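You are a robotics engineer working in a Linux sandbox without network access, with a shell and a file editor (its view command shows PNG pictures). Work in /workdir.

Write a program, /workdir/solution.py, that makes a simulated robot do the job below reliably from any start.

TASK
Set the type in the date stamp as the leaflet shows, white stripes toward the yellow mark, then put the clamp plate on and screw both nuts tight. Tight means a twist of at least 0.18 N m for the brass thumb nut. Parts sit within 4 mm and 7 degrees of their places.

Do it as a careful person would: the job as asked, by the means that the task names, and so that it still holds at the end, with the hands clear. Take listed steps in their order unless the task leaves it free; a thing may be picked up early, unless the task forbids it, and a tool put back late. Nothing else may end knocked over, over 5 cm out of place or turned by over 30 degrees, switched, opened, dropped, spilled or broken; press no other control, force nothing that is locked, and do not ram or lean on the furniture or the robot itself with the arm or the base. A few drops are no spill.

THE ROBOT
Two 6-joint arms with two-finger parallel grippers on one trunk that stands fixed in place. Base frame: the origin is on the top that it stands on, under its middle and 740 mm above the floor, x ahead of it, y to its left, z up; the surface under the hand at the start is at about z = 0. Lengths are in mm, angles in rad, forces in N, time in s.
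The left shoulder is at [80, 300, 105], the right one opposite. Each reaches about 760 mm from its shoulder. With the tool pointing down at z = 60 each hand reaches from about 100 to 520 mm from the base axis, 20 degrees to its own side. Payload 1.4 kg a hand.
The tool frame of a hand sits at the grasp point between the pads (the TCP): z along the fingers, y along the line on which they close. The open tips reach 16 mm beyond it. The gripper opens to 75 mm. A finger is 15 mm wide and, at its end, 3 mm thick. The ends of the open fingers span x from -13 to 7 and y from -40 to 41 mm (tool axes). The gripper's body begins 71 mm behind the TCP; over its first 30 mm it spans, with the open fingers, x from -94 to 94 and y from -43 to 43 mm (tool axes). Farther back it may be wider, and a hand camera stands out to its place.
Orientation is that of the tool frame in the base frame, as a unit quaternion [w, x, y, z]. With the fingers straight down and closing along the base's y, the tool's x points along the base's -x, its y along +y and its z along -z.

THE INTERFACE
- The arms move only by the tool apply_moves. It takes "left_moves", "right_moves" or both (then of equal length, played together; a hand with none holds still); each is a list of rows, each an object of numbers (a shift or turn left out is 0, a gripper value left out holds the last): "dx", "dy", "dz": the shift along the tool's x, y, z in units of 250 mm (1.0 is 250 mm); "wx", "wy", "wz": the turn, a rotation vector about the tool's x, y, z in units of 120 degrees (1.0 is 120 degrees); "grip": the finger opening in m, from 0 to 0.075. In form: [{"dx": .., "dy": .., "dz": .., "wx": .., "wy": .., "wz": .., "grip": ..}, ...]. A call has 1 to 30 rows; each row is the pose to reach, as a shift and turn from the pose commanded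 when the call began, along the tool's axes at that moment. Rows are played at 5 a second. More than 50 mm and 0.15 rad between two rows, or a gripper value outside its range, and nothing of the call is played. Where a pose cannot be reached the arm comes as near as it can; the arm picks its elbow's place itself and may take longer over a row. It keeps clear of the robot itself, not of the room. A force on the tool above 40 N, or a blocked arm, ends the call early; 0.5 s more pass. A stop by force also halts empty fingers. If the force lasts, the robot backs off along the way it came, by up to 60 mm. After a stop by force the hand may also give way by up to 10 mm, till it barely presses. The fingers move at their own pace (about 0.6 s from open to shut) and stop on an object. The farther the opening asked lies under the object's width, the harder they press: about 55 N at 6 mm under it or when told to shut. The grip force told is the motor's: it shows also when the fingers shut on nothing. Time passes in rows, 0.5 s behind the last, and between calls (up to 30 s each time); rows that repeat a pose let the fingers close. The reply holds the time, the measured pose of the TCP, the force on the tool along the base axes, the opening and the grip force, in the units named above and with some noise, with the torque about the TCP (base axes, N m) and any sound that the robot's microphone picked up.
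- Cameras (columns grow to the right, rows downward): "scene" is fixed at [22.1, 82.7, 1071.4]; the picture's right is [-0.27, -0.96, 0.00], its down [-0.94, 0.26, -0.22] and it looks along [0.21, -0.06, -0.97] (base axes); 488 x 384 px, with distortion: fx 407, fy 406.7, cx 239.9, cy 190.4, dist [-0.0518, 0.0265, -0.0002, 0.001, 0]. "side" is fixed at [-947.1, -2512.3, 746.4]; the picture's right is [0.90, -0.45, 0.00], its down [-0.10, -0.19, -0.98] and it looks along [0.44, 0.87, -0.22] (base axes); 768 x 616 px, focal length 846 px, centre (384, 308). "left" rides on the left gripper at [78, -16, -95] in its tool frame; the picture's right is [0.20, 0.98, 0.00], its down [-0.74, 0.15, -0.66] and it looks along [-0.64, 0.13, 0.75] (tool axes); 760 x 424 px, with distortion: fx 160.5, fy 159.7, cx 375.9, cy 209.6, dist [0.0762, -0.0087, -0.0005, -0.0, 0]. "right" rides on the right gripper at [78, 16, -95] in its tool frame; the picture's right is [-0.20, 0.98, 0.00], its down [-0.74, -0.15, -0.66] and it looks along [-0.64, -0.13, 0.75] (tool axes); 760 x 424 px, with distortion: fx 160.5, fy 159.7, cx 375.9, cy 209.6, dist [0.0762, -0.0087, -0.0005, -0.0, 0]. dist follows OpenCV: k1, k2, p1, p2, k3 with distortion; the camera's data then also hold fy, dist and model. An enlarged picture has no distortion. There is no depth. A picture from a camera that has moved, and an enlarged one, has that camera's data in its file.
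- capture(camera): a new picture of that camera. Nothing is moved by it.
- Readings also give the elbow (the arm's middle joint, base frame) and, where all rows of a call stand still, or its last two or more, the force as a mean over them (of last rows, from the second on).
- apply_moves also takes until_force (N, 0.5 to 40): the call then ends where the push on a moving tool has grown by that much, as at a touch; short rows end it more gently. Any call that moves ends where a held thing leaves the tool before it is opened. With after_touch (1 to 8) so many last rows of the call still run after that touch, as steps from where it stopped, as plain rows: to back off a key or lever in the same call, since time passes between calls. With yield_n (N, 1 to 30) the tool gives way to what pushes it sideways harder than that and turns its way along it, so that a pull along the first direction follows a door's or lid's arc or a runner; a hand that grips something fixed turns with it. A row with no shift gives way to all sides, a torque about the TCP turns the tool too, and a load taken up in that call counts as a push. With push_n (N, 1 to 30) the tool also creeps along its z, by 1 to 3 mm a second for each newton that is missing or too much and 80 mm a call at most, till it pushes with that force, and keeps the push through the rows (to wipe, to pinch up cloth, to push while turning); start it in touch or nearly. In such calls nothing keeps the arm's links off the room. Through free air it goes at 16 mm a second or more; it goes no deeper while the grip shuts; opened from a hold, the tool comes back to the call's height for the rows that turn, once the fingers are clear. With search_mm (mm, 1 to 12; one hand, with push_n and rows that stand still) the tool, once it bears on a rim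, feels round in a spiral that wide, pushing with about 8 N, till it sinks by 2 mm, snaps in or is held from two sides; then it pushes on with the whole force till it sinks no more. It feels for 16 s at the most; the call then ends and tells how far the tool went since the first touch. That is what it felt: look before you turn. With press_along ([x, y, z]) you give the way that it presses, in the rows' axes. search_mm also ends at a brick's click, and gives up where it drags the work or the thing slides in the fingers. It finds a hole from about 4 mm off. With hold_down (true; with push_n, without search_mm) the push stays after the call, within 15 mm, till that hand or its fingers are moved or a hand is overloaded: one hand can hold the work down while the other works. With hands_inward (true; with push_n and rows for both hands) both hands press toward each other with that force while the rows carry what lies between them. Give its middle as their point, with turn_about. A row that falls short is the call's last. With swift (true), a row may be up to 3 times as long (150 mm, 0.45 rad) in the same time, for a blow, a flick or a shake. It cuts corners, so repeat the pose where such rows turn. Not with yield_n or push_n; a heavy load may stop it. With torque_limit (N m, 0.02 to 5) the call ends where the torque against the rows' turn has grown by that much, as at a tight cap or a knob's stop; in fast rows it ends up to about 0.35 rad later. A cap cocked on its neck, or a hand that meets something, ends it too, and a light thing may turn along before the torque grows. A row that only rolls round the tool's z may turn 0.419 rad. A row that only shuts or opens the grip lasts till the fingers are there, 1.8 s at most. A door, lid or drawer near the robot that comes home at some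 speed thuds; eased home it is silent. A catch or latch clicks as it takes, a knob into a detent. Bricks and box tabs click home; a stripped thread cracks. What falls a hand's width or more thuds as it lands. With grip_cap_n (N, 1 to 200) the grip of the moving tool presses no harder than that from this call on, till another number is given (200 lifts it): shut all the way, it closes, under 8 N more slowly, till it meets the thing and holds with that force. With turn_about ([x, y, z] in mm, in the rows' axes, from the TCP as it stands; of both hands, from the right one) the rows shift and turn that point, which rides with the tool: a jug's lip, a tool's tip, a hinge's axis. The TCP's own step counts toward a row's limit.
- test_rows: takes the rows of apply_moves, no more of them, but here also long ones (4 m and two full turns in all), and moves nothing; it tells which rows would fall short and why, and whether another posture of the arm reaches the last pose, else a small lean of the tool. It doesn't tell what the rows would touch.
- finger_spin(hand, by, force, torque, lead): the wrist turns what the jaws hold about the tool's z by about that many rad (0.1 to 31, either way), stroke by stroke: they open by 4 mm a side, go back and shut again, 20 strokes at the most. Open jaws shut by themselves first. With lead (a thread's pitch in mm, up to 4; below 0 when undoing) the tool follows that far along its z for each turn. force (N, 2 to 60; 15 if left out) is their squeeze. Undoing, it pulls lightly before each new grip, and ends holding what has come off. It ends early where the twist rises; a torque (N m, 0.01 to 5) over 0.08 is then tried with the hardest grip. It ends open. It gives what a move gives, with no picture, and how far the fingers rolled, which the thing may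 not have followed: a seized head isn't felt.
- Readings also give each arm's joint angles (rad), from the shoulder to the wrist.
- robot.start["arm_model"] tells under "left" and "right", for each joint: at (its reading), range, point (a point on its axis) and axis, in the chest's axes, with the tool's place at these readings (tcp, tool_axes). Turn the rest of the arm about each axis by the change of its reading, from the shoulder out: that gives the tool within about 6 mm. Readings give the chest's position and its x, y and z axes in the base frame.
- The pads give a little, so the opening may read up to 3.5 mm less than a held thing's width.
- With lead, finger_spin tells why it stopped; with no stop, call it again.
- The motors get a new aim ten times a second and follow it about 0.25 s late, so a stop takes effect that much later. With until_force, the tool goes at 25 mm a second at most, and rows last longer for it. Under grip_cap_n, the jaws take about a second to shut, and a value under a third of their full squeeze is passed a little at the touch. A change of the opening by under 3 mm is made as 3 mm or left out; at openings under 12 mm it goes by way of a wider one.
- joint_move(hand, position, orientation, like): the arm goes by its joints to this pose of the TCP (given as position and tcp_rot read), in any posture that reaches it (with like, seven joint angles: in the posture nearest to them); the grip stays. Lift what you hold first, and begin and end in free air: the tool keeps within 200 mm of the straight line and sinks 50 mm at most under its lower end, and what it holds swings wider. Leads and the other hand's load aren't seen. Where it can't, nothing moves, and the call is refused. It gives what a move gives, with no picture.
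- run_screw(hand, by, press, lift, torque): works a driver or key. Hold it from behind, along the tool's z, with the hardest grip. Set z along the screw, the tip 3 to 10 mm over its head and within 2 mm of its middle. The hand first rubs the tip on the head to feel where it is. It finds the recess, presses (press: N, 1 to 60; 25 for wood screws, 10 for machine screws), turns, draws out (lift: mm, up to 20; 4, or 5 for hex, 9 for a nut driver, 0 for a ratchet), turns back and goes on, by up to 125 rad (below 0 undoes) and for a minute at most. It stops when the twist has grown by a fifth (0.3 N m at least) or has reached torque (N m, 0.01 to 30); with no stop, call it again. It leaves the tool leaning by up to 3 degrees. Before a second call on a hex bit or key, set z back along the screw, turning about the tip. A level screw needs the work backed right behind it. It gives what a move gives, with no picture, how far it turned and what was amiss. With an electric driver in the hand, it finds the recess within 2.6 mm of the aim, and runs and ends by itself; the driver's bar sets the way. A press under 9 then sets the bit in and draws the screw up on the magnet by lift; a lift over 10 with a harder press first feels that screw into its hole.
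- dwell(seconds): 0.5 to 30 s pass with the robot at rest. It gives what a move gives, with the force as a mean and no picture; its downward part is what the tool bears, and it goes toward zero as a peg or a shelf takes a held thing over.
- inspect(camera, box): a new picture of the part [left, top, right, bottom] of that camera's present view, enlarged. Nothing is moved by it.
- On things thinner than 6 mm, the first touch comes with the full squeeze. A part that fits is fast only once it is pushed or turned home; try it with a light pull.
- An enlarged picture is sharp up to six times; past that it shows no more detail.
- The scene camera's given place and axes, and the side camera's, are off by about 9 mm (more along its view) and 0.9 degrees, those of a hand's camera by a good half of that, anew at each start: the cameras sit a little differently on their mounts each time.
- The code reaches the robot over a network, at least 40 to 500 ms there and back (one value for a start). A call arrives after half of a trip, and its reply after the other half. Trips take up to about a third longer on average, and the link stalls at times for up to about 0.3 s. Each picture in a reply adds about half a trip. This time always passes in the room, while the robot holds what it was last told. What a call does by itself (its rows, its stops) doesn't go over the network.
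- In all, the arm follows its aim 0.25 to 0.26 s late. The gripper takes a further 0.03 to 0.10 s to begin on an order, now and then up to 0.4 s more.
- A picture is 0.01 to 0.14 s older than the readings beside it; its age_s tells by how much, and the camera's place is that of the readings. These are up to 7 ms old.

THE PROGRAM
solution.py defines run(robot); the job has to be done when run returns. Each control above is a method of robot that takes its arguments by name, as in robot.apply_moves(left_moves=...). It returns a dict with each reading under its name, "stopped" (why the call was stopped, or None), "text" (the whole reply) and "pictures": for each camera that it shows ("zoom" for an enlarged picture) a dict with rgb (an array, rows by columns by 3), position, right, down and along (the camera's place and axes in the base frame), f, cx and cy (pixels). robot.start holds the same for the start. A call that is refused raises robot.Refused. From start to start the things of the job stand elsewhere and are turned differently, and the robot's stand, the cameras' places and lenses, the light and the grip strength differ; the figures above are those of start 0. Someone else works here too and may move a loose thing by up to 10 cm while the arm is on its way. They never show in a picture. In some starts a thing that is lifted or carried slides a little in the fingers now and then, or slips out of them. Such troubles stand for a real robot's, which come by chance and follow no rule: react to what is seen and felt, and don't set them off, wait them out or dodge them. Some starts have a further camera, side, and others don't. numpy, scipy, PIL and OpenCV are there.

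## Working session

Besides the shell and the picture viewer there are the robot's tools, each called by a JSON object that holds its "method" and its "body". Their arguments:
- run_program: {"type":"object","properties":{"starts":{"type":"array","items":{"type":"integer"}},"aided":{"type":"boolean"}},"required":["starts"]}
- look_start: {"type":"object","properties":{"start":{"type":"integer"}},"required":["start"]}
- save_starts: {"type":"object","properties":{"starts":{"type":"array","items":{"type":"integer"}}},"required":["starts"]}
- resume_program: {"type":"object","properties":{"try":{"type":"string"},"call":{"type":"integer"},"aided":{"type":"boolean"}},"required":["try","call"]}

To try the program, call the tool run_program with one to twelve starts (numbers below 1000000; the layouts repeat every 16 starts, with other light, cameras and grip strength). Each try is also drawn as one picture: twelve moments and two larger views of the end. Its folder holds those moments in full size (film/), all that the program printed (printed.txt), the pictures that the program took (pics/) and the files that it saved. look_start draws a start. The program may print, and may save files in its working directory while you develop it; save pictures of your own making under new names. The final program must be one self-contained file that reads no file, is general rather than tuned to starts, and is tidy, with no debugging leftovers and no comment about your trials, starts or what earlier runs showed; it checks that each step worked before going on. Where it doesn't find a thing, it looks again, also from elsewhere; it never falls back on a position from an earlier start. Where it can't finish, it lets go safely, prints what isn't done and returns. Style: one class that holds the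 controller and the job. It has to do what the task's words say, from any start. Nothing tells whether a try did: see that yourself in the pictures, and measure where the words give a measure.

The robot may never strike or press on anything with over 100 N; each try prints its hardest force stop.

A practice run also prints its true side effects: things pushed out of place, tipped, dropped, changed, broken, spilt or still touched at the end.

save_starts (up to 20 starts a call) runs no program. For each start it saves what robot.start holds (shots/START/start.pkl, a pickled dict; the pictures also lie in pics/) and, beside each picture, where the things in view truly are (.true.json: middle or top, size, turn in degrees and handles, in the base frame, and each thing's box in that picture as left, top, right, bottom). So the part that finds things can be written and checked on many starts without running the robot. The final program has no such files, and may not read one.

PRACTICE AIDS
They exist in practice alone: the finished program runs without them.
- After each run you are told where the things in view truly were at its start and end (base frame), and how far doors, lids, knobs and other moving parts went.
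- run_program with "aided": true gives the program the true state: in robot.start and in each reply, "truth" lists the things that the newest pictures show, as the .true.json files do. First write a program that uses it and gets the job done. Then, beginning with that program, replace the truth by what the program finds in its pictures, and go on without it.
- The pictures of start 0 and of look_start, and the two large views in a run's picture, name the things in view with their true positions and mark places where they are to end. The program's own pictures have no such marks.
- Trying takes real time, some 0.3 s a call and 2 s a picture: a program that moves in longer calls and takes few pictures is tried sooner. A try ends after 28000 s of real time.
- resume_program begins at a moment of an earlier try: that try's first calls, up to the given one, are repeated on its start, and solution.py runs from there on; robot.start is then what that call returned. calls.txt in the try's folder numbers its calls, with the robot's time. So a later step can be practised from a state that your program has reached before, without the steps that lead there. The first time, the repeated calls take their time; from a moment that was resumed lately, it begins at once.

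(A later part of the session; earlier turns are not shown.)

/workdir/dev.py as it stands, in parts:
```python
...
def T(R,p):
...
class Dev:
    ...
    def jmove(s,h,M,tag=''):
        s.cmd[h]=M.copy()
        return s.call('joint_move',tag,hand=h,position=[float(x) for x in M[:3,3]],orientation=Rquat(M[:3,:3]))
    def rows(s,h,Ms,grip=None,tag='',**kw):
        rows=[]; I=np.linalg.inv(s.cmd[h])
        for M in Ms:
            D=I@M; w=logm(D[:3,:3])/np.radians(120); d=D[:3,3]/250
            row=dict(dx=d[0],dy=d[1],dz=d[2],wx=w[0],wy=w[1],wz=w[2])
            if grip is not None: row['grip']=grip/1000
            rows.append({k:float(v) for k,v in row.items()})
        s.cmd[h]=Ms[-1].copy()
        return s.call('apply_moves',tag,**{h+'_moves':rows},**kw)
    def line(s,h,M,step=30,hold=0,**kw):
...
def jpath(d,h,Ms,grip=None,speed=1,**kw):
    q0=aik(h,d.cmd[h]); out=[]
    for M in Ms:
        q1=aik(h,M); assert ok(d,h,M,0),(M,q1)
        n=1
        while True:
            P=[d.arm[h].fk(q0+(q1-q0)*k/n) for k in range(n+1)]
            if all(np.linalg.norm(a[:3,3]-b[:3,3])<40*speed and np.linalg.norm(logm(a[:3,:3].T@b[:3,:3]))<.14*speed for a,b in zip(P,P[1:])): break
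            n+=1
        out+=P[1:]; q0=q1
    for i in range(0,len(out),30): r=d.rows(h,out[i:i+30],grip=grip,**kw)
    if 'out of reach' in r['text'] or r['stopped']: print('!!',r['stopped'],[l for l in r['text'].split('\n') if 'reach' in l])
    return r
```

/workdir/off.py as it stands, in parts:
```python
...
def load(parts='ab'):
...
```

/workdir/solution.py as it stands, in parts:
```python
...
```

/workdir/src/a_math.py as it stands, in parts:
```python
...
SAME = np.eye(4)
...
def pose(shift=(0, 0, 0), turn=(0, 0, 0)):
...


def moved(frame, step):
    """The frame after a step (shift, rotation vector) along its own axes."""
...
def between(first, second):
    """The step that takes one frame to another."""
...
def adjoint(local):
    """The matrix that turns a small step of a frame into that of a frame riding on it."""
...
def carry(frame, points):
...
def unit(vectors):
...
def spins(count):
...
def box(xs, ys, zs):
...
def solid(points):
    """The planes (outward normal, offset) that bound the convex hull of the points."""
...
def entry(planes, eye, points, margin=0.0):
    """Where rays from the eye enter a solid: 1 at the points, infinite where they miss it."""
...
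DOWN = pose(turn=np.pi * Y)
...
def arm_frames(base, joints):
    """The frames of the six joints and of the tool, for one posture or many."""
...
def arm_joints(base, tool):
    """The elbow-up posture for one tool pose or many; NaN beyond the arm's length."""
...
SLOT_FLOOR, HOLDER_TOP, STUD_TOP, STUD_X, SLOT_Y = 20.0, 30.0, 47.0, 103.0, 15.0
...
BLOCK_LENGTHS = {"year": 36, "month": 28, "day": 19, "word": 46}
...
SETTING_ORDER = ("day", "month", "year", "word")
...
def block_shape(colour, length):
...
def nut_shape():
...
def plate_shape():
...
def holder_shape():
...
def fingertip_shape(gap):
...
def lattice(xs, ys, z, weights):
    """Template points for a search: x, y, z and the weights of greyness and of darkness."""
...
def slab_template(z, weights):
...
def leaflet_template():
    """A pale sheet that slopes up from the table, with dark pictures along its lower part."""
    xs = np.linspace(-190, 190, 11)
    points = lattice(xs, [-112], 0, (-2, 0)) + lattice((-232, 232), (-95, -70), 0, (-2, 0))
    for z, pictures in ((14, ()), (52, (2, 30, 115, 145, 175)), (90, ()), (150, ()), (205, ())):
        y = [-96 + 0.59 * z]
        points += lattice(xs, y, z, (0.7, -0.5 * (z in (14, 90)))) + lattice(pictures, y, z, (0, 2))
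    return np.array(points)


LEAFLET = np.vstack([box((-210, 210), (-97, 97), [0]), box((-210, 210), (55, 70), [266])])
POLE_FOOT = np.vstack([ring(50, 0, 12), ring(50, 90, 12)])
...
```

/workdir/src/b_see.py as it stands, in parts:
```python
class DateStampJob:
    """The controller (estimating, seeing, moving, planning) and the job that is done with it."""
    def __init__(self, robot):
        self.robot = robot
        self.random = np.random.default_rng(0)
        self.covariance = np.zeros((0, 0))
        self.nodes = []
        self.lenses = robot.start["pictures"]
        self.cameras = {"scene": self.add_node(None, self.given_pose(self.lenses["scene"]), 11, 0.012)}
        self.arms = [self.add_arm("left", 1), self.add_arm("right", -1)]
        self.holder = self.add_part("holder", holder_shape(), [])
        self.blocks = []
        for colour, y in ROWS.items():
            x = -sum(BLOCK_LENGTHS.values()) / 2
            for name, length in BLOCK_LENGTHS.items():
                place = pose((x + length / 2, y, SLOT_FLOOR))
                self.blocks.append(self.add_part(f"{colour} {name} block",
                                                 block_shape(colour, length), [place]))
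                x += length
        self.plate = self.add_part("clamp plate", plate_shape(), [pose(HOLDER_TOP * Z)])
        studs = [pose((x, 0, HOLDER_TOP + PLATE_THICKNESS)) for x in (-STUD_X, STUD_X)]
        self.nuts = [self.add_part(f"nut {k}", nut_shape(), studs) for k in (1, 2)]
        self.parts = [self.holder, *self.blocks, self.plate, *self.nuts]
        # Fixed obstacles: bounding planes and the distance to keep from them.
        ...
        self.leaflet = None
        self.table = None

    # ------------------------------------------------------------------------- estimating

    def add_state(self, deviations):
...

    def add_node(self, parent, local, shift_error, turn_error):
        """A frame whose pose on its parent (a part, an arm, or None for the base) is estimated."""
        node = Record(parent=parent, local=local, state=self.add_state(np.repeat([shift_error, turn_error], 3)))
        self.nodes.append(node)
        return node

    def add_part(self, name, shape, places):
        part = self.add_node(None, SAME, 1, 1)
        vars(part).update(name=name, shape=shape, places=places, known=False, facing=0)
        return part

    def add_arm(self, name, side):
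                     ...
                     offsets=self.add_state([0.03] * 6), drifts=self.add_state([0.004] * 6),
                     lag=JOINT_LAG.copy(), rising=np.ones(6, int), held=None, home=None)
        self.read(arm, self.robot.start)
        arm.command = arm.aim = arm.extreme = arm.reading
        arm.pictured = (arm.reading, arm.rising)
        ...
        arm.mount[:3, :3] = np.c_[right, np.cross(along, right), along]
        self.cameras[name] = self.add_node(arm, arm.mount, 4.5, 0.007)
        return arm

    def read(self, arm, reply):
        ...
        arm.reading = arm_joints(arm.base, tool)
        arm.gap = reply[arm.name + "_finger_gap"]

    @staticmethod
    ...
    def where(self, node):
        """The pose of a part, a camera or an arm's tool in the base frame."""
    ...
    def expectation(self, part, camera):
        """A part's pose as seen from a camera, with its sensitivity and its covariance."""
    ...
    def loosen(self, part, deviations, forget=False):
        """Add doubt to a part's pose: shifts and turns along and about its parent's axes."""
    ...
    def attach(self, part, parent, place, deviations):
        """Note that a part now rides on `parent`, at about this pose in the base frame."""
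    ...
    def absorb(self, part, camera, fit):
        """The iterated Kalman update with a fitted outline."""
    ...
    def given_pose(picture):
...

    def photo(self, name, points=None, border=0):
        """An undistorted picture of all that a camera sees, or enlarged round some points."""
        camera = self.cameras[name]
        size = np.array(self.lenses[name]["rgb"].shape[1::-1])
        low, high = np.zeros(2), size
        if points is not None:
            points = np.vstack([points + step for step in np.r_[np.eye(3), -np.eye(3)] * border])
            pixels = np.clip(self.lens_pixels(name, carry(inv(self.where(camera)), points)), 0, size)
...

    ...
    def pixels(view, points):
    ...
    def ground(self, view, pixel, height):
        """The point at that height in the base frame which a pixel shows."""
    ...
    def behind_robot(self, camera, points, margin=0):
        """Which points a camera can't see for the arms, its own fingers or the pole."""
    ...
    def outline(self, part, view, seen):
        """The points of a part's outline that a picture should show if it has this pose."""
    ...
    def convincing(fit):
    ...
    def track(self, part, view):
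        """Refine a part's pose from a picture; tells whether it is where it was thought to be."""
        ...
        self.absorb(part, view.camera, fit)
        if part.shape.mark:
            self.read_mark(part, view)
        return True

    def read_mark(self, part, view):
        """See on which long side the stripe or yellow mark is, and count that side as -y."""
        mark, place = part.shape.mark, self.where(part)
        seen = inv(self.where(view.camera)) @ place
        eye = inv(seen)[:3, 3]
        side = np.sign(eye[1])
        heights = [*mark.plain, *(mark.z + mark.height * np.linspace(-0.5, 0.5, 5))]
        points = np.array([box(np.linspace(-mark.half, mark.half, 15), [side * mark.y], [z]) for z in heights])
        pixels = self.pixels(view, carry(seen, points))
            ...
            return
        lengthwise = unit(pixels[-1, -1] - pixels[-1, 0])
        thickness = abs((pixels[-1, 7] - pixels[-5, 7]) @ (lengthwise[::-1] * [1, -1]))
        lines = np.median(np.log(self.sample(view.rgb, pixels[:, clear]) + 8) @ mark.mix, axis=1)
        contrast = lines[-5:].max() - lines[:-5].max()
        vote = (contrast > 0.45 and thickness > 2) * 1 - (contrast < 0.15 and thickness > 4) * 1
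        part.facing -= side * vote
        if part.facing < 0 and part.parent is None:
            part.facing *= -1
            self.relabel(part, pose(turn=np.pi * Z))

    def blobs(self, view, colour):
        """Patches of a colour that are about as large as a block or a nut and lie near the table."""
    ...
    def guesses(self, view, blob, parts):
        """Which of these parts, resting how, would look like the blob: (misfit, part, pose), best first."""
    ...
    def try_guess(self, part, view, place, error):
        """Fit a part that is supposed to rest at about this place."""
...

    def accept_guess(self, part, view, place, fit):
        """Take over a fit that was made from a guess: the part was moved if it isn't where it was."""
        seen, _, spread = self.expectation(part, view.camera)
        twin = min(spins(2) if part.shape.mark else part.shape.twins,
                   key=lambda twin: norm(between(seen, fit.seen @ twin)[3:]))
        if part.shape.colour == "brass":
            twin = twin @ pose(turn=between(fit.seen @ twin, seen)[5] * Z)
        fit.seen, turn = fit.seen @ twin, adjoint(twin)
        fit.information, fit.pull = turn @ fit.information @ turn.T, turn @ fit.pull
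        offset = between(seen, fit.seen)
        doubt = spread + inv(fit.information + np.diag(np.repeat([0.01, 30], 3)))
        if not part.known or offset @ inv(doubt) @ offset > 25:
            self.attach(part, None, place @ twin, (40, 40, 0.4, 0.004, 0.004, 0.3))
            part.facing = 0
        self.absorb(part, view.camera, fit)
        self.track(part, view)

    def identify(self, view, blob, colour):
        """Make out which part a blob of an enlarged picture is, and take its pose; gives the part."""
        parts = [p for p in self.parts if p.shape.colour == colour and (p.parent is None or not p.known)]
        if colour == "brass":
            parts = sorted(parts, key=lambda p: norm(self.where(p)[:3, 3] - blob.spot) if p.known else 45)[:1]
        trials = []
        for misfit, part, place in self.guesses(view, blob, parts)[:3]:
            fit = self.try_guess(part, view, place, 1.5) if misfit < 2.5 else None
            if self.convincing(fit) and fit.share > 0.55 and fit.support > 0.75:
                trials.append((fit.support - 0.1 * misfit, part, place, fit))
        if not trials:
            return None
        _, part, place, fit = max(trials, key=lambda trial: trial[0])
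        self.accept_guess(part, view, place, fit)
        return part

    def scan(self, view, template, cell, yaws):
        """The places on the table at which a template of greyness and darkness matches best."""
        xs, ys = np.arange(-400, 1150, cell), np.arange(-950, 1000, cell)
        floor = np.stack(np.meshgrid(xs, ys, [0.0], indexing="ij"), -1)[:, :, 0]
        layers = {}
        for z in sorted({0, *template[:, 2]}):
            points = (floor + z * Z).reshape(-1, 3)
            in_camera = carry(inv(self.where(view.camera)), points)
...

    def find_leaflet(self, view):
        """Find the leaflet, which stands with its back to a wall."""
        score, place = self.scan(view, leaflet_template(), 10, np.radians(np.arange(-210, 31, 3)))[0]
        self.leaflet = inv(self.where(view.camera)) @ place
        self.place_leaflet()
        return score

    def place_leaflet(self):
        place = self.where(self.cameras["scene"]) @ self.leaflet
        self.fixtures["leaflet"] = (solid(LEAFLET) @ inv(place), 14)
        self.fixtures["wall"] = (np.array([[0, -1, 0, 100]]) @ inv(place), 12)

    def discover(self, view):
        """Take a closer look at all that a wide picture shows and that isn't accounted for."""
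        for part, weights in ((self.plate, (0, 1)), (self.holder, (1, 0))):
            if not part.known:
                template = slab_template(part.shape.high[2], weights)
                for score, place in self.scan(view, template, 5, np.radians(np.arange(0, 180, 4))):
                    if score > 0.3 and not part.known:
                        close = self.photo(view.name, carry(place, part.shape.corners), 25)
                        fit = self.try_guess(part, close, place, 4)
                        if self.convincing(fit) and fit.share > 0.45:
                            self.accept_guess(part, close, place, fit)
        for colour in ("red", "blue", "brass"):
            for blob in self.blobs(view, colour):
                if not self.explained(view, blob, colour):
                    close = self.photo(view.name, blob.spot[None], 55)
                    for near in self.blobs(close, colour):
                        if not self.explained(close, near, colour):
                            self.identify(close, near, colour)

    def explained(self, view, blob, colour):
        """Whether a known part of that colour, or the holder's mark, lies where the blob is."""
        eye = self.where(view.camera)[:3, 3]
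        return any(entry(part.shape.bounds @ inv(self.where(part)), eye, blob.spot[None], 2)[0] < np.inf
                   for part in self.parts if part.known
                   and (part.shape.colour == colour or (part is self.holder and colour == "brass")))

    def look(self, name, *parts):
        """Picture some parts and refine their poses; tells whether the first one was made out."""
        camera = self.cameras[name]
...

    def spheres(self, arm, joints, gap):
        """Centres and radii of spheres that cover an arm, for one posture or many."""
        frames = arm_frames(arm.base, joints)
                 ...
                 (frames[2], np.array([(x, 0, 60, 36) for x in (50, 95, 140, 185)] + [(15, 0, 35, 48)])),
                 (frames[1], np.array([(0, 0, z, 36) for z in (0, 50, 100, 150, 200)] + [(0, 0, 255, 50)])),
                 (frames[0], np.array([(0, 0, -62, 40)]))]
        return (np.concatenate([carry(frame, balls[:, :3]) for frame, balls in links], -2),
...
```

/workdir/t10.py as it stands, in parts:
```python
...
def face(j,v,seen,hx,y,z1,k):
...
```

```bash
cd /workdir; python3 - <<'E'
s=open('src/a_math.py').read()
def rep(a,b):
    global s
    assert a in s,a
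    s=s.replace(a,b)
a=s.index('    """A pale sheet that slopes'); b=s.index('LEAFLET = ')
s=s[:a]+'''    """A pale sheet that slopes up from the table, with rows of dark pictures on it."""
    xs = np.linspace(-190, 190, 11)
    rows = [(xs, z, (0.5, -0.5)) for z in (18, 96, 140)]
    rows += [(xs, 208, (0.5, 0)), ((-70, -40, -10, 20, 85, 115, 145, 175), 60, (0, 1.6)),
             ((125, 155, 185), 178, (0, 1.2))]
    sheet = [point for row, z, weights in rows for point in lattice(row, [0.59 * z - 96], z, weights)]
    return np.array(sheet + lattice(xs, [-114], 0, (-1.4, 0))
                    + lattice((-232, 232), (-95, -70), 0, (-1.6, 0)))


'''+s[b:]
open('src/a_math.py','w').write(s)

s=open('src/b_see.py').read()
rep('''        self.cameras = {"scene": self.add_node(None, self.given_pose(self.lenses["scene"]), 11, 0.012)}
''','''        place = self.given_pose(self.lenses["scene"])
        self.cameras = {"scene": self.add_node("scene camera", None, place, 12, 0.013)}
''')
rep('''            x = -sum(BLOCK_LENGTHS.values()) / 2
            for name, length in BLOCK_LENGTHS.items():
                place = pose((x + length / 2, y, SLOT_FLOOR))
                self.blocks.append(self.add_part(f"{colour} {name} block",
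                                                 block_shape(colour, length), [place]))
                x += length
''','''            ends = dict(zip(BLOCK_LENGTHS, np.cumsum(list(BLOCK_LENGTHS.values()))))
            for name in SETTING_ORDER:
                length = BLOCK_LENGTHS[name]
                place = pose((ends[name] - length / 2 - max(ends.values()) / 2, y, SLOT_FLOOR))
                self.blocks.append(self.add_part(f"{colour} {name} block",
                                                 block_shape(colour, length), [place]))
''')
rep('''        self.table = None
''','''        self.table = None
        self.tight = []
''')
rep('''    def add_node(self, parent, local, shift_error, turn_error):''','''    def add_node(self, name, parent, local, shift_error, turn_error):''')
rep('''        node = Record(parent=parent, local=local, state=self.add_state(np.repeat([shift_error, turn_error], 3)))
''','''        state = self.add_state(np.repeat([shift_error, turn_error], 3))
        node = Record(name=name, parent=parent, local=local, state=state)
''')
rep('''        part = self.add_node(None, SAME, 1, 1)
        vars(part).update(name=name, shape=shape, places=places, known=False, facing=0)
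''','''        part = self.add_node(name, None, SAME, 1, 1)
        vars(part).update(shape=shape, places=places, known=False, facing=0, failures=[])
''')
rep('''rising=np.ones(6, int), held=None, home=None)''','''rising=np.ones(6, int), held=None, astray=True)''')
rep('''arm.command = arm.aim = arm.extreme = arm.reading''','''arm.command = arm.reading''')
rep('''self.add_node(arm, arm.mount, 4.5, 0.007)''','''self.add_node(name + " camera", arm, arm.mount, 4.5, 0.007)''')
rep('''        arm.gap = reply[arm.name + "_finger_gap"]
''','''        arm.gap, arm.angles = reply[arm.name + "_finger_gap"], reply[arm.name + "_joint angles"]
''')
rep('''        heights = [*mark.plain, *(mark.z + mark.height * np.linspace(-0.5, 0.5, 5))]
''','''        heights = [mark.plain, *(mark.z + mark.height * np.linspace(-0.75, 0.75, 7))]
''')
rep('''        thickness = abs((pixels[-1, 7] - pixels[-5, 7]) @ (lengthwise[::-1] * [1, -1]))
''','''        thickness = abs((pixels[-2, 7] - pixels[2, 7]) @ (lengthwise[::-1] * [1, -1]))
''')
rep('''        contrast = lines[-5:].max() - lines[:-5].max()
        vote = (contrast > 0.45 and thickness > 2) * 1 - (contrast < 0.15 and thickness > 4) * 1
        part.facing -= side * vote
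        if part.facing < 0 and part.parent is None:
''','''        contrast = lines[1:].max() - lines[0]
        if contrast > 0.5 and thickness > 3:
            part.facing -= 2 * side
        elif contrast < 0.2 and thickness > 6 and abs(unit(eye)[1]) > 0.3:
            part.facing += side
        if part.facing < 0 and part.parent not in self.arms:
''')
a=s.index('    def accept_guess'); b=s.index('    def scan(')
s=s[:a]+'''    def accept_guess(self, part, view, place, fit):
        """Take over a fit that was made from a guess: the part was moved if it isn't where it was."""
        seen, _, spread = self.expectation(part, view.camera)
        twin = min(spins(2), key=lambda twin: norm(between(seen, fit.seen @ twin)[3:]))
        if part in self.nuts:
            twin = twin @ pose(turn=between(fit.seen @ twin, seen)[5] * Z)
        fit.seen, turn = fit.seen @ twin, adjoint(twin)
        fit.information, fit.pull = turn @ fit.information @ turn.T, turn @ fit.pull
        offset = between(seen, fit.seen)
        doubt = spread + inv(fit.information + np.diag(np.repeat([0.01, 30], 3)))
        if not part.known or offset @ inv(doubt) @ offset > 25:
            for other in self.loose():
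                if norm(self.where(other)[:3, 3] - place[:3, 3]) < 12:
                    other.known = False
            self.attach(part, None, place @ twin, (40, 40, 0.4, 0.004, 0.004, 0.3))
            part.facing = 0
        self.absorb(part, view.camera, fit)
        self.read_mark(part, view)

    def loose(self):
        return [part for part in self.parts if part.known and part.parent is None]

    def whole(self, view, blob, colour):
        """Whether a blob is neither cut by the picture's border nor partly covered."""
        rim = blob.rim + 2.5 * blob.scale * unit(blob.rim - blob.middle + 1e-6)
        if (rim < 1).any() or (rim > view.size - 2).any():
            return False
        points = np.array([self.ground(view, pixel, 6) for pixel in rim])
        eye = self.where(view.camera)[:3, 3]
        covered = any((entry(part.shape.solids[0] @ inv(self.where(part)), eye, points, -3) < 1).any()
                      for part in self.parts if part.known and part.shape.colour != colour)
        margin = 16 if view.name == "scene" else 3
        return not covered and not self.behind_robot(view.camera, points, margin).any()

    def identify(self, view, blob, colour):
        """Make out which part a blob of an enlarged picture is, and take its pose; gives the part."""
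        parts = [p for p in self.parts if p.shape.colour == colour and (p.parent is None or not p.known)]
        if colour == "brass":
            parts = sorted(parts, key=lambda p: norm(self.where(p)[:3, 3] - blob.spot) if p.known else 45)[:1]
        trials = []
        for misfit, part, place in self.guesses(view, blob, parts)[:3] * self.whole(view, blob, colour):
            fit = self.try_guess(part, view, place, 1.5) if misfit < 2.5 else None
            if self.convincing(fit) and fit.share > 0.55 and fit.support > 0.75:
                trials.append((fit.support - 0.1 * misfit, part, place, fit))
        if not trials:
            return None
        _, part, place, fit = max(trials, key=lambda trial: trial[0])
        self.accept_guess(part, view, place, fit)
        return part

'''+s[b:]
rep('''        if part.shape.mark:
            self.read_mark(part, view)
        return True
''','''        self.read_mark(part, view)
        return True
''')
rep('''        mark, place = part.shape.mark, self.where(part)
''','''        mark, place = part.shape.mark, self.where(part)
        if mark is None:
            return
''')
rep('''    def photo(self, name, points=None, border=0):
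        """An undistorted picture of all that a camera sees, or enlarged round some points."""
''','''    def photo(self, name, points=None, border=0, corner=None):
        """An undistorted picture: of all in view, enlarged round some points, or of one corner."""
''')
rep('''        if points is not None:
            points = np.vstack''','''        if corner is not None:
            low = 0.44 * size * corner
            high = low + 0.56 * size
        if points is not None:
            points = np.vstack''')
a=s.index('    def find_leaflet'); b=s.index('    def spheres(')
s=s[:a]+'''    def find_leaflet(self, view):
        """Find the leaflet, which stands with its back to a wall; tells how well it matched."""
        score, place = self.scan(view, leaflet_template(), 10, np.radians(np.arange(-210, 31, 3)))[0]
        if self.leaflet is None or score > self.leaflet.score:
            self.leaflet = Record(score=score, seen=inv(self.where(view.camera)) @ place)
        return self.leaflet.score

    def map_room(self):
        """Fence off the leaflet, the wall behind it, and all that is well to the side of the things."""
        place = self.where(self.cameras["scene"]) @ self.leaflet.seen
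        self.fixtures["leaflet"] = (solid(LEAFLET) @ inv(place), 12)
        self.fixtures["wall"] = (np.array([[0, -1, 0, 100]]) @ inv(place), 12)
        points = np.vstack([carry(place, box((-190, 190), [-100], [0])), [0, 0, 0],
                            *(arm.base[:3, 3] for arm in self.arms),
                            *(carry(self.where(part), part.shape.corners) for part in self.loose())])
        self.table = solid(np.vstack([points * (1, 1, 0) + z * Z for z in (-900, 900)]))
        for name, way in (("left side", -place[:3, 0]), ("right side", place[:3, 0])):
            self.fixtures[name] = (np.r_[-way, (points @ way).max() + 150][None], 5)

    def discover(self, name):
        """Take a closer look at all that a camera shows and that isn't accounted for."""
        view = self.photo(name)
        for part, weights in ((self.plate, (0, 1)), (self.holder, (1, 0))):
            if not part.known:
                template = slab_template(part.shape.top, weights)
                for score, place in self.scan(view, template, 5, np.radians(np.arange(0, 180, 4))):
                    if score > 0.42 and not part.known:
                        close = self.photo(name, carry(place, part.shape.corners), 25)
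                        fit = self.try_guess(part, close, place, 4)
                        if self.convincing(fit) and fit.share > 0.45 and fit.support > 0.72:
                            self.accept_guess(part, close, place, fit)
        corners = [(0, 0), (0, 1), (1, 0), (1, 1)] if name == "scene" else []
        for corner in [None, *corners]:
            if all(part.known for part in self.blocks + self.nuts):
                break
            view = view if corner is None else self.photo(name, corner=corner)
            for blob, colour in self.strangers(view):
                if self.whole(view, blob, colour):
                    self.notice(self.photo(name, blob.spot[None], 50))

    def strangers(self, view):
        """The blobs of a picture where no part of their colour (nor the yellow mark) is known to be."""
        for colour in ("red", "blue", "brass"):
            for blob in self.blobs(view, colour):
                eye = self.where(view.camera)[:3, 3]
                if all(entry(part.shape.bounds @ inv(self.where(part)), eye, blob.spot[None], 2)[0] == np.inf
                       for part in self.parts if part.known
                       and (part.shape.colour == colour or (part is self.holder and colour == "brass"))):
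                    yield blob, colour

    def notice(self, view):
        for blob, colour in self.strangers(view):
            self.identify(view, blob, colour)

    def close_up(self, name, part, border=10):
        doubt = np.trace(self.expectation(part, self.cameras[name])[2][:3, :3]) ** 0.5
        return self.photo(name, carry(self.where(part), part.shape.corners), border + 2 * doubt)

    def look(self, name, part):
        """Picture a part and refine its pose; tells whether it was made out."""
        view = self.close_up(name, part)
        colour = part.shape.colour
        if part.parent is None and colour in ("red", "blue", "brass"):
            for blob in sorted(self.blobs(view, colour),
                               key=lambda blob: norm(blob.spot - self.where(part)[:3, 3]))[:2]:
                if self.identify(view, blob, colour) is part:
                    return True
        return part.known and self.track(part, view)

    def find_fingertips(self, arm):
        """The fingertips in a hand's picture show how its camera sits."""
        tips = Record(name="fingertips", parent=arm, local=SAME, state=None, shape=fingertip_shape(arm.gap))
        return self.track(tips, self.close_up(arm.name, tips, 0))

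'''+s[b:]
rep('''                 (frames[1], np.array([(0, 0, z, 36) for z in (0, 50, 100, 150, 200)] + [(0, 0, 255, 50)])),
                 (frames[0], np.array([(0, 0, -62, 40)]))]''','''                 (frames[1], np.array([(0, 0, 255, 50)] + [(0, 0, z, 36) for z in (200, 150, 100, 50, 0)])),
                 (frames[0], np.array([(0, 0, -62, 40)]))]''')
rep('''"""Centres and radii of spheres that cover an arm, for one posture or many."""''','''"""Centres and radii of spheres that cover an arm from hand to foot, for one posture or many."""''')
open('src/b_see.py','w').write(s+'\n' if not s.endswith('\n') else s)
E
cat > src/c_move.py <<'E'

    # ---------------------------------------------------------------------- keeping clear

    def room(self, centres, radii, spare=()):
        """How far groups of spheres stay from the fixtures and the parts, beyond the margins."""
        obstacles = list(self.fixtures.values())
        for part in self.parts:
            if part.known and part not in spare and part.parent not in self.arms:
                to_part = inv(self.where(part))
                obstacles += [(planes @ to_part, 2.0) for planes in part.shape.solids]
        points = np.c_[centres.reshape(-1, 3), np.ones(centres.size // 3)].T.astype(np.float32)
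        room = np.min([(planes.astype(np.float32) @ points).max(0) - margin
                       for planes, margin in obstacles], 0)
        return (room.reshape(centres.shape[:-1]) - radii).min(-1)

    @staticmethod
    def apart(centres, radii, other_centres, other_radii):
        distances = norm(centres[..., :, None, :] - other_centres[..., None, :, :], axis=-1)
        return (distances - radii[:, None] - other_radii).min((-1, -2))

    def partner(self, arm):
        return self.arms[arm is self.arms[0]]

    def clearance(self, arm, postures, gap, spare=(), loaded=True, alone=False):
        """The room round an arm and its load; `alone` supposes the other arm to make way."""
        centres, radii = self.spheres(arm, postures, gap)
        upper_arm = (centres[..., -7:, :], radii[-7:])
        large = np.flatnonzero(radii[:-13] > 10)
        room = self.apart(centres[..., large, :], radii[large], *upper_arm)
        centres, radii = centres[..., :-2, :], radii[:-2]
        if loaded and arm.held is not None:
            points = carry(arm_frames(arm.base, postures)[-1] @ arm.held.local, arm.held.shape.point[::6])
            room = np.minimum(room, self.apart(points, np.full(points.shape[-2], 4), *upper_arm))
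            centres = np.concatenate([centres, points], -2)
            radii = np.r_[radii, np.ones(points.shape[-2])]
        other = self.partner(arm)
        others, other_radii = self.spheres(other, self.posture(other), other.gap)
        large = np.flatnonzero(other_radii > 10)[-2 if alone else 0:]
        room = np.minimum(room, self.apart(centres, radii, others[large], other_radii[large]) - 12)
        floor = 0 if all(part.known for part in self.parts) else 35
        room = np.minimum(room, (centres[..., 2] - radii).min(-1) - floor)
        return np.minimum(room, self.room(centres, radii, spare))

    @staticmethod
    def leeway(arm, postures):
        """How far postures are from the joints' limits; negative where there is no posture."""
        readings = postures - arm.offset
        return np.nan_to_num(np.minimum(readings - arm.lowest, arm.highest - readings).min(-1), nan=-1)

    @staticmethod
    def subdivide(arm, postures, shift, turn):
        """Postures along a path that is straight in the joints, in steps no larger than given."""
        result = [postures[0]]
        for first, second in zip(postures, postures[1:]):
            tools = arm_frames(arm.base, np.linspace(first, second, 17))[-1]
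            shifts = norm(np.diff(tools[:, :3, 3], axis=0), axis=1) / shift
            turns = norm(np.diff(tools[:, :3, :3], axis=0), axis=(1, 2)) / 2 ** 0.5 / turn
            way = np.r_[0, np.cumsum(np.maximum(shifts, turns) + 1e-6)]
            shares = np.interp(np.linspace(0, way[-1], int(way[-1]) + 2)[1:], way, np.linspace(0, 1, 17))
            result += list(first + shares[:, None] * (second - first))
        return np.array(result)

    def route(self, arm, goal, gap):
        """Postures that lead to the goal with room to spare; None if no way is found."""
        start = self.posture(arm)
        ends = self.clearance(arm, np.array([start, goal]), gap)
        places = arm_frames(arm.base, np.array([start, goal]))[-1][:, :3, 3]

        def raised(posture, place, height):
            reach = norm((place - arm.base[:3, 3])[:2])
            return posture - height * np.array([0, 0.5 / reach, 0.5 / 280, -0.3 / 280, 0, 0])

        heights = [(0, 0), (0, 30), (30, 0), (30, 30), (60, 60), (100, 100)]
        for trial in range(250):
            rise, fall = heights[trial] if trial < len(heights) else self.random.uniform(0, 120, 2)
            path = [start, raised(start, places[0], rise), raised(goal, places[1], fall), goal]
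            if trial >= len(heights):
                scatter = self.random.normal(size=6) * (0.3, 0.3, 0.3, 0.2, 0.2, 0.6) * min(trial / 60, 2)
                path.insert(2, (path[1] + path[2]) / 2 + scatter)
            path = np.array([path[0], *(b for a, b in zip(path, path[1:]) if norm(b - a) > 1e-6)])
            if len(path) > 2 and self.leeway(arm, path[1:-1]).min() < 0.03:
                continue
            postures = self.subdivide(arm, path, 12, 0.08)
            tools = arm_frames(arm.base, postures)[-1][:, :3, 3]
            needed = (ends[:, None] + 0.15 * norm(tools - places[:, None], axis=2)).min(0)
            if (self.clearance(arm, postures, gap) > np.minimum(needed, 14) - 2).all():
                return path[1:]
        return None

    # ----------------------------------------------------------------------------- moving

    def call(self, control, **arguments):
        """Use a control of the robot and take in its readings."""
        try:
            reply = getattr(self.robot, control)(**arguments)
        except self.robot.Refused as refusal:
            raise RuntimeError(f"{control} was refused: {refusal}") from refusal
        for arm in self.arms:
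            self.read(arm, reply)
        return reply

    def play(self, arm, commands, gap=None, **options):
        """Command these joint readings, one a row; raises if the arm is stopped on the way."""
        for first in range(0, len(commands), 22):
            tools = arm_frames(arm.base, np.array([arm.command, *commands[first:first + 22]]))[-1]
            steps = np.array([between(tools[0], tool) for tool in tools[1:]])
            steps /= np.repeat([250, np.radians(120)], 3)
            rows = [dict(zip(("dx", "dy", "dz", "wx", "wy", "wz"), step)) for step in steps.tolist()]
            if gap is not None:
                rows[0]["grip"] = min(float(gap), 75) / 1000
            reply = self.call("apply_moves", **{arm.name + "_moves": rows}, **options)
            arm.command = commands[first + len(rows) - 1]
            if reply["stopped"] or abs(arm.reading - arm.command).max() > 0.09 or "out of reach" in reply["text"]:
                arm.command, arm.astray = arm.reading, True
                raise RuntimeError(f"the {arm.name} arm stopped short ({reply['stopped']})")

    def follow(self, arm, postures, gap=None, pace=38, free=True):
        """Move through true postures. Each joint's command leads by what friction holds it back."""
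        path = np.array([arm.reading, *(np.array(postures) - arm.offset - arm.drift)])
        extreme = turning = arm.reading
        commands = [arm.command]
        for aim in self.subdivide(arm, path, pace, 0.125)[1:]:
            ahead = (aim - extreme) * (2 * arm.rising - 1)
            turns = ahead < -0.003
            arm.rising = arm.rising ^ turns
            turning = np.where(turns, extreme, turning)
            extreme = np.where(turns | (ahead > 0), aim, extreme)
            commands.append(aim - arm.lag[arm.rising, range(6)])
        self.play(arm, self.subdivide(arm, commands, 47, 0.142)[1:], gap)
        if free:
            surprise = np.where(abs(aim - turning) > 0.006, arm.reading - aim, 0)
            arm.lag += 0.35 * surprise
            arm.lag[arm.rising, range(6)] += 0.35 * surprise

    def reach(self, arm, tool):
        posture = arm_joints(arm.base, tool)
        if self.leeway(arm, posture).min() < 0.004:
            raise RuntimeError(f"a pose is out of the {arm.name} arm's reach")
        return posture

    def glide(self, arm, target, gap=None, pace=10, free=True):
        """Move the tool along a straight line."""
        here = self.where(arm)
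        step = between(here, target)
        count = int(max(norm(step[:3]) / pace, norm(step[3:]) / 0.1)) + 1
        tools = np.array([moved(here, step * k / count) for k in range(1, count + 1)])
        self.follow(arm, self.reach(arm, tools), gap, 1.2 * pace, free)

    def grip(self, arm, gap):
        self.play(arm, [arm.command], gap)

    def regain(self, arm):
        """After a stop the commanded pose isn't known; a move by the joints sets it anew."""
        if arm.astray:
            tool = arm_frames(arm.base, arm.reading)[-1]
            self.call("joint_move", hand=arm.name, position=tool[:3, 3].tolist(), like=list(arm.angles),
                      orientation=np.roll(Rotation.from_matrix(tool[:3, :3]).as_quat(), 1).tolist())
            arm.command, arm.astray = arm_joints(arm.base, tool), False

    def travel(self, arm, goal, gap=None):
        """Go to a posture, round all that is in the way; the other arm makes way if it has to."""
        self.regain(arm)
        width = max(arm.gap, gap or 0)
        if self.clearance(arm, goal, width) < min(self.clearance(arm, goal, width, alone=True), 25):
            self.park(self.partner(arm), away_from=[goal])
        path = self.route(arm, goal, width)
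        if path is None:
            self.park(self.partner(arm), away_from=self.subdivide(arm, [self.posture(arm), goal], 80, 1))
            path = self.route(arm, goal, width)
        if path is None:
            raise RuntimeError(f"no way is free for the {arm.name} arm")
        if len(path):
            self.follow(arm, [*np.repeat(path[:-1], 2, 0), path[-1]], gap)

    @staticmethod
    def rest_postures(arm, swings, radius=200, height=190):
        return arm_joints(arm.base, np.array(
            [pose(arm.base[:3, 3], swing * Z) @ pose((radius, 0, height - 105)) @ DOWN for swing in swings]))

    def park(self, arm, swing=0.0, away_from=()):
        """Fold an arm up, swung about that far inward, and clear of these postures of the other."""
        self.regain(arm)
        other = self.partner(arm)
        swings = np.linspace(-1.5, 1.5, 21)
        postures = self.rest_postures(arm, swings)
        merit = np.minimum(self.clearance(arm, postures, 75), 20) * 5 - 15 * abs(swings + arm.side * swing)
        for posture in away_from:
            distance = self.apart(*self.spheres(arm, postures, 75), *self.spheres(other, posture, 75))
            merit += np.minimum(distance, 70) / len(away_from)
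        for goal in postures[np.argsort(-merit)[:4]]:
            if norm(goal - self.posture(arm)) < 0.1:
                return
            path = self.route(arm, goal, arm.gap)
            if path is not None:
                self.follow(arm, [*np.repeat(path[:-1], 2, 0), path[-1]])
                return

    # --------------------------------------------------------------------------- planning

    def grasp_costs(self, arm, part, places, grasps, seating=False):
        """What it costs to have each grasp on a part at each place, and at which of its twins."""
        twins = part.shape.twins
        tools = (places[:, None] @ twins)[:, :, None] @ np.array([grasp.tool for grasp in grasps])
        away = tools.copy()
        away[..., :3, 3] += 42 * (Z if seating else -tools[..., :3, 2])
        postures = arm_joints(arm.base, np.array([tools, away]))
        slack = 0.02 if part.parent is arm else 0
        leeway = self.leeway(arm, postures).min(0) + slack
        tilt = np.arccos(np.clip(-tools[..., 2, 2], -1, 1))
        costs = np.full(tilt.shape, np.inf)
        widths = np.array([grasp.width for grasp in grasps])
        for width in set(widths):
            fit = (leeway > 0.04) & (tilt < 1.1) & (widths == width)
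            if fit.any():
                gap = min(width + (8 if seating else 14), 75)
                room = self.clearance(arm, postures[:, fit], gap, [part], False, True).min(0) + 100 * slack
                costs[fit] = np.where(room > 0, 0.4 * np.exp(-room / 4) + 0.2 * (width > widths[0]), np.inf)
        costs += (8 if seating else 0.8) * tilt ** 2 + 0.4 * np.exp(-np.maximum(leeway, 0) / 0.12)
        for name, failure in part.failures:
            near = norm((tools - failure)[..., :3, :] * (60, 60, 60, 1), axis=(-1, -2)) < 15
            costs += 0.7 * near * (name == arm.name)
        return costs.min(1), costs.argmin(1)

    def relay_places(self, part):
        """Poses on free stretches of the table where a part can be set down to be taken anew."""
        shape = part.shape
        spots = box(np.arange(-60, 640, 30), np.arange(-560, 560, 30), [15])
        spots = spots[(np.c_[spots, np.ones(len(spots))] @ self.table.T).max(1) < -25]
        merit = np.minimum(self.room(spots[:, None], np.zeros(1), [part]), shape.radius + 40)
        for arm in self.arms:
            merit -= 0.08 * np.maximum(abs(norm((spots - arm.base[:3, 3])[:, :2], axis=1) - 320) - 80, 0)
        merit -= 0.03 * norm(spots - self.where(part)[:3, 3], axis=1)
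        upright = part.parent is not None or self.where(part)[2, 2] > -0.5
        turns = spins(1 if part in self.nuts else 12)[:, None] @ np.array(shape.rests[:1 if upright else None])
        places = []
        for _ in range(9):
            spot = spots[merit.argmax()]
            merit[norm(spots - spot, axis=1) < 80] = -np.inf
            places += list(pose(spot * (1, 1, 0)) @ turns.reshape(-1, 4, 4))
        points = carry(np.array(places), shape.point[::4])
        inside = (points @ self.table[:, :3].T + self.table[:, 3]).max((1, 2)) < 0
        return np.array(places)[inside & (self.room(points, np.zeros(points.shape[1]), [part]) > 10)]

    def free_seats(self, part):
        """The poses on the holder that a part may take."""
        return [seat for seat in part.places
                if not any(other is not part and other.parent is self.holder and other.known
                           and other.shape.colour == part.shape.colour
                           and norm((other.local - seat)[:3, 3]) < 8 for other in self.parts)]

    def plan(self, part):
        """The next move toward a part's seat: an arm and a grasp or, once it is held, where it goes."""
        seats = self.free_seats(part)
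        goals = self.where(self.holder) @ np.array(seats)
        grasps = part.shape.grasps
        holding = part.parent in self.arms
        for relays in (False, True):
            places = self.relay_places(part) if relays else goals[:0]

            def table(arm, grasps):
                return [np.vstack(pair) for pair in zip(self.grasp_costs(arm, part, goals, grasps, True),
                                                        self.grasp_costs(arm, part, places, grasps))]

            costs = np.hstack([table(arm, grasps)[0] for arm in self.arms])
            value = np.r_[np.zeros(len(goals)), np.full(len(places), np.inf)]
            for _ in range(4):
                onward = (costs + value[:, None]).min(0) + 1
                value[len(goals):] = (costs + onward).min(1)[len(goals):]
            if holding:
                own, twins = table(part.parent, [Record(tool=inv(part.local), width=part.parent.gap)])
                total, twins = own[:, 0] + value + 1, twins[:, 0]
            else:
                own, twins = np.hstack([self.grasp_costs(arm, part, self.where(part)[None], grasps)
                                        for arm in self.arms]).reshape(2, -1)
                total = own + onward
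            best = total.argmin()
            if total[best] < (np.inf if relays else 2.4):
                twin = part.shape.twins[int(twins[best])]
                if holding:
                    return Record(seated=best < len(goals), place=[*seats, *places][best] @ twin)
                grasp = grasps[best % len(grasps)]
                return Record(arm=self.arms[best // len(grasps)], tool=twin @ grasp.tool, width=grasp.width)
        return None

    def viewpoint(self, arms, parts, weights):
        """An arm and a posture from which its camera sees many of the parts, and their marks."""
        places = np.array([self.where(part) for part in parts])
        targets = np.array([carry(place, [part.shape.centre])[0] for place, part in zip(places, parts)])
        best = Record(merit=-np.inf)
        for arm in arms:
            postures = self.random.uniform((-1.7, -0.7, -0.9, 0, -0.5, -1.9), (1.7, 1.1, 1.0, 1.5, 0.5, 1.9), (9000, 6))
            tools = arm_frames(arm.base, postures)[-1]
            keep = (abs(tools[:, 2, 3] - 150) < 55) & (tools[:, 2, 2] < -0.75) & (self.leeway(arm, postures) > 0.06)
            postures, tools = postures[keep], tools[keep]
            cameras = tools @ self.cameras[arm.name].local
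            seen = carry(inv(cameras), targets)
            distance = norm(seen, axis=2)
            across, down = np.moveaxis(seen[..., :2] / np.maximum(seen[..., 2:], 1), -1, 0)
            visible = (abs(across) < 1.2) & (down > -0.85) & (down < -0.25) & (distance < 420)
            eyes = np.moveaxis(carry(inv(places), cameras[:, :3, 3]), 0, 1)
            worth = np.where([part.shape.mark is not None for part in parts],
                             np.clip(abs(eyes[..., 1]) / distance ** 2 * 800 - 0.8, 0.1, 1), 0.5)
            merit = (visible * worth) @ weights - 0.15 * norm(postures - self.posture(arm), axis=1)
            for k in np.argsort(-merit)[:60]:
                if merit[k] > best.merit and self.clearance(arm, postures[k], 75, alone=True) > 25:
                    best = Record(merit=merit[k], arm=arm, posture=postures[k],
                                  parts=[parts[i] for i in np.argsort(-worth[k] * weights) if visible[k, i]])
        if best.merit == -np.inf:
            raise RuntimeError("there is no place to look from")
        return best
E
cat > src/d_job.py <<'E'

    # --------------------------------------------------------------------------- surveying

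    def missing(self):
        return [part for part in self.parts if not part.known]

    def search(self):
        """Look for the missing parts from above and from the hands, moving the arms between looks."""
        swings = [None, (0, 0), (1.1, -0.5), (-0.5, 1.1)]
        for attempt in range(16):
            if attempt < len(swings) or attempt % 4 == 0:
                choice = swings[attempt] if attempt < len(swings) else self.random.uniform(-0.8, 1.3, 2)
                for arm, swing in zip(self.arms, () if choice is None else choice):
                    self.park(arm, swing)
                names = ["scene"] + [arm.name for arm in self.arms] * (attempt > 1)
            else:
                arm = self.arms[attempt % 2]
                spots = arm.base[:3, 3] * (1, 1, 0) + self.random.uniform((0, -350, 0), (550, 350, 0), (12, 3))
                probes = [Record(parent=None, local=pose(spot), shape=self.nuts[0].shape) for spot in spots]
                self.travel(arm, self.viewpoint([arm], probes, np.ones(len(probes))).posture)
                names = [arm.name]
            for name in names:
                self.discover(name)
                if not self.missing():
                    return
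        raise RuntimeError("not found: " + ", ".join(part.name for part in self.missing()))

    def unread(self, parts):
        """The parts of which it isn't known yet which way their mark faces."""
        return [part for part in parts if part.shape.mark and part.facing < 1 + (part is self.holder)]

    def visit(self, arms, parts, gap=None, count=4):
        """Look at some parts from the side with a hand's camera, the unread ones above all."""
        unread = self.unread(parts)
        stand = self.viewpoint(arms, parts, np.array([1 if part in unread else 0.25 for part in parts]))
        self.travel(stand.arm, stand.posture, gap)
        chosen = [part for k, part in enumerate(stand.parts) if part in unread or k < count]
        for part in sorted(chosen, key=lambda part: part.shape.radius > 50):
            self.look(stand.arm.name, part)
        return stand.arm

    def survey(self):
        """Find everything, and learn the errors of cameras and joints by looking from several sides."""
        if self.find_leaflet(self.photo("scene")) < 0.68:
            for arm in self.arms:
                self.regain(arm)
                self.follow(arm, self.rest_postures(arm, [-0.8 * arm.side]))
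            self.find_leaflet(self.photo("scene"))
        self.map_room()
        self.search()
        self.map_room()
        for arm in self.arms:
            gaps = [75, 20]
            for _ in range(5):
                if gaps:
                    self.visit([arm], self.loose(), gaps[0])
                    gaps = gaps[self.find_fingertips(arm):]
            self.park(arm)
        self.map_room()

    def locate(self, part):
        """Make sure that it is known where all parts are, and how this one and the holder face."""
        for attempt in range(7):
            if self.missing():
                self.search()
            unread = self.unread([part, self.holder])
            if not unread:
                return
            self.visit(self.arms, self.unread(self.loose()) if attempt == 0 else unread, count=0)
            if attempt % 3 == 2:
                for lost in self.unread([part, self.holder]):
                    lost.known = False
        raise RuntimeError(f"can't tell which way the {unread[0].name} faces")

    # --------------------------------------------------------------------------- handling

    def pick(self, part, grasp):
        """Take a part with the planned grasp, after a last look at it, and lift it."""
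        arm, gap = grasp.arm, min(grasp.width + 16, 75)
        back = pose(-42 * Z)
        if self.where(self.partner(arm))[2, 3] < 130:
            self.park(self.partner(arm))
        for _ in range(3):
            self.travel(arm, self.reach(arm, self.where(part) @ grasp.tool @ back), gap)
            if not self.look(arm.name, part):
                part.known = False
                raise RuntimeError(f"the {part.name} isn't where it was")
            if self.unread([part]):
                raise RuntimeError(f"the {part.name} has been moved")
            offset = between(self.where(arm), self.where(part) @ grasp.tool @ back)
            if norm(offset[3:]) > 0.5 or norm(offset[:3]) > 25:
                raise RuntimeError(f"the {part.name} has been moved")
            if norm(offset[:2]) < 6 and norm(offset[3:]) < 0.1:
                break
        target = self.where(part) @ grasp.tool
        part.failures.append((arm.name, target))
        if self.clearance(arm, self.reach(arm, target), gap - 2, [part]) < -2:
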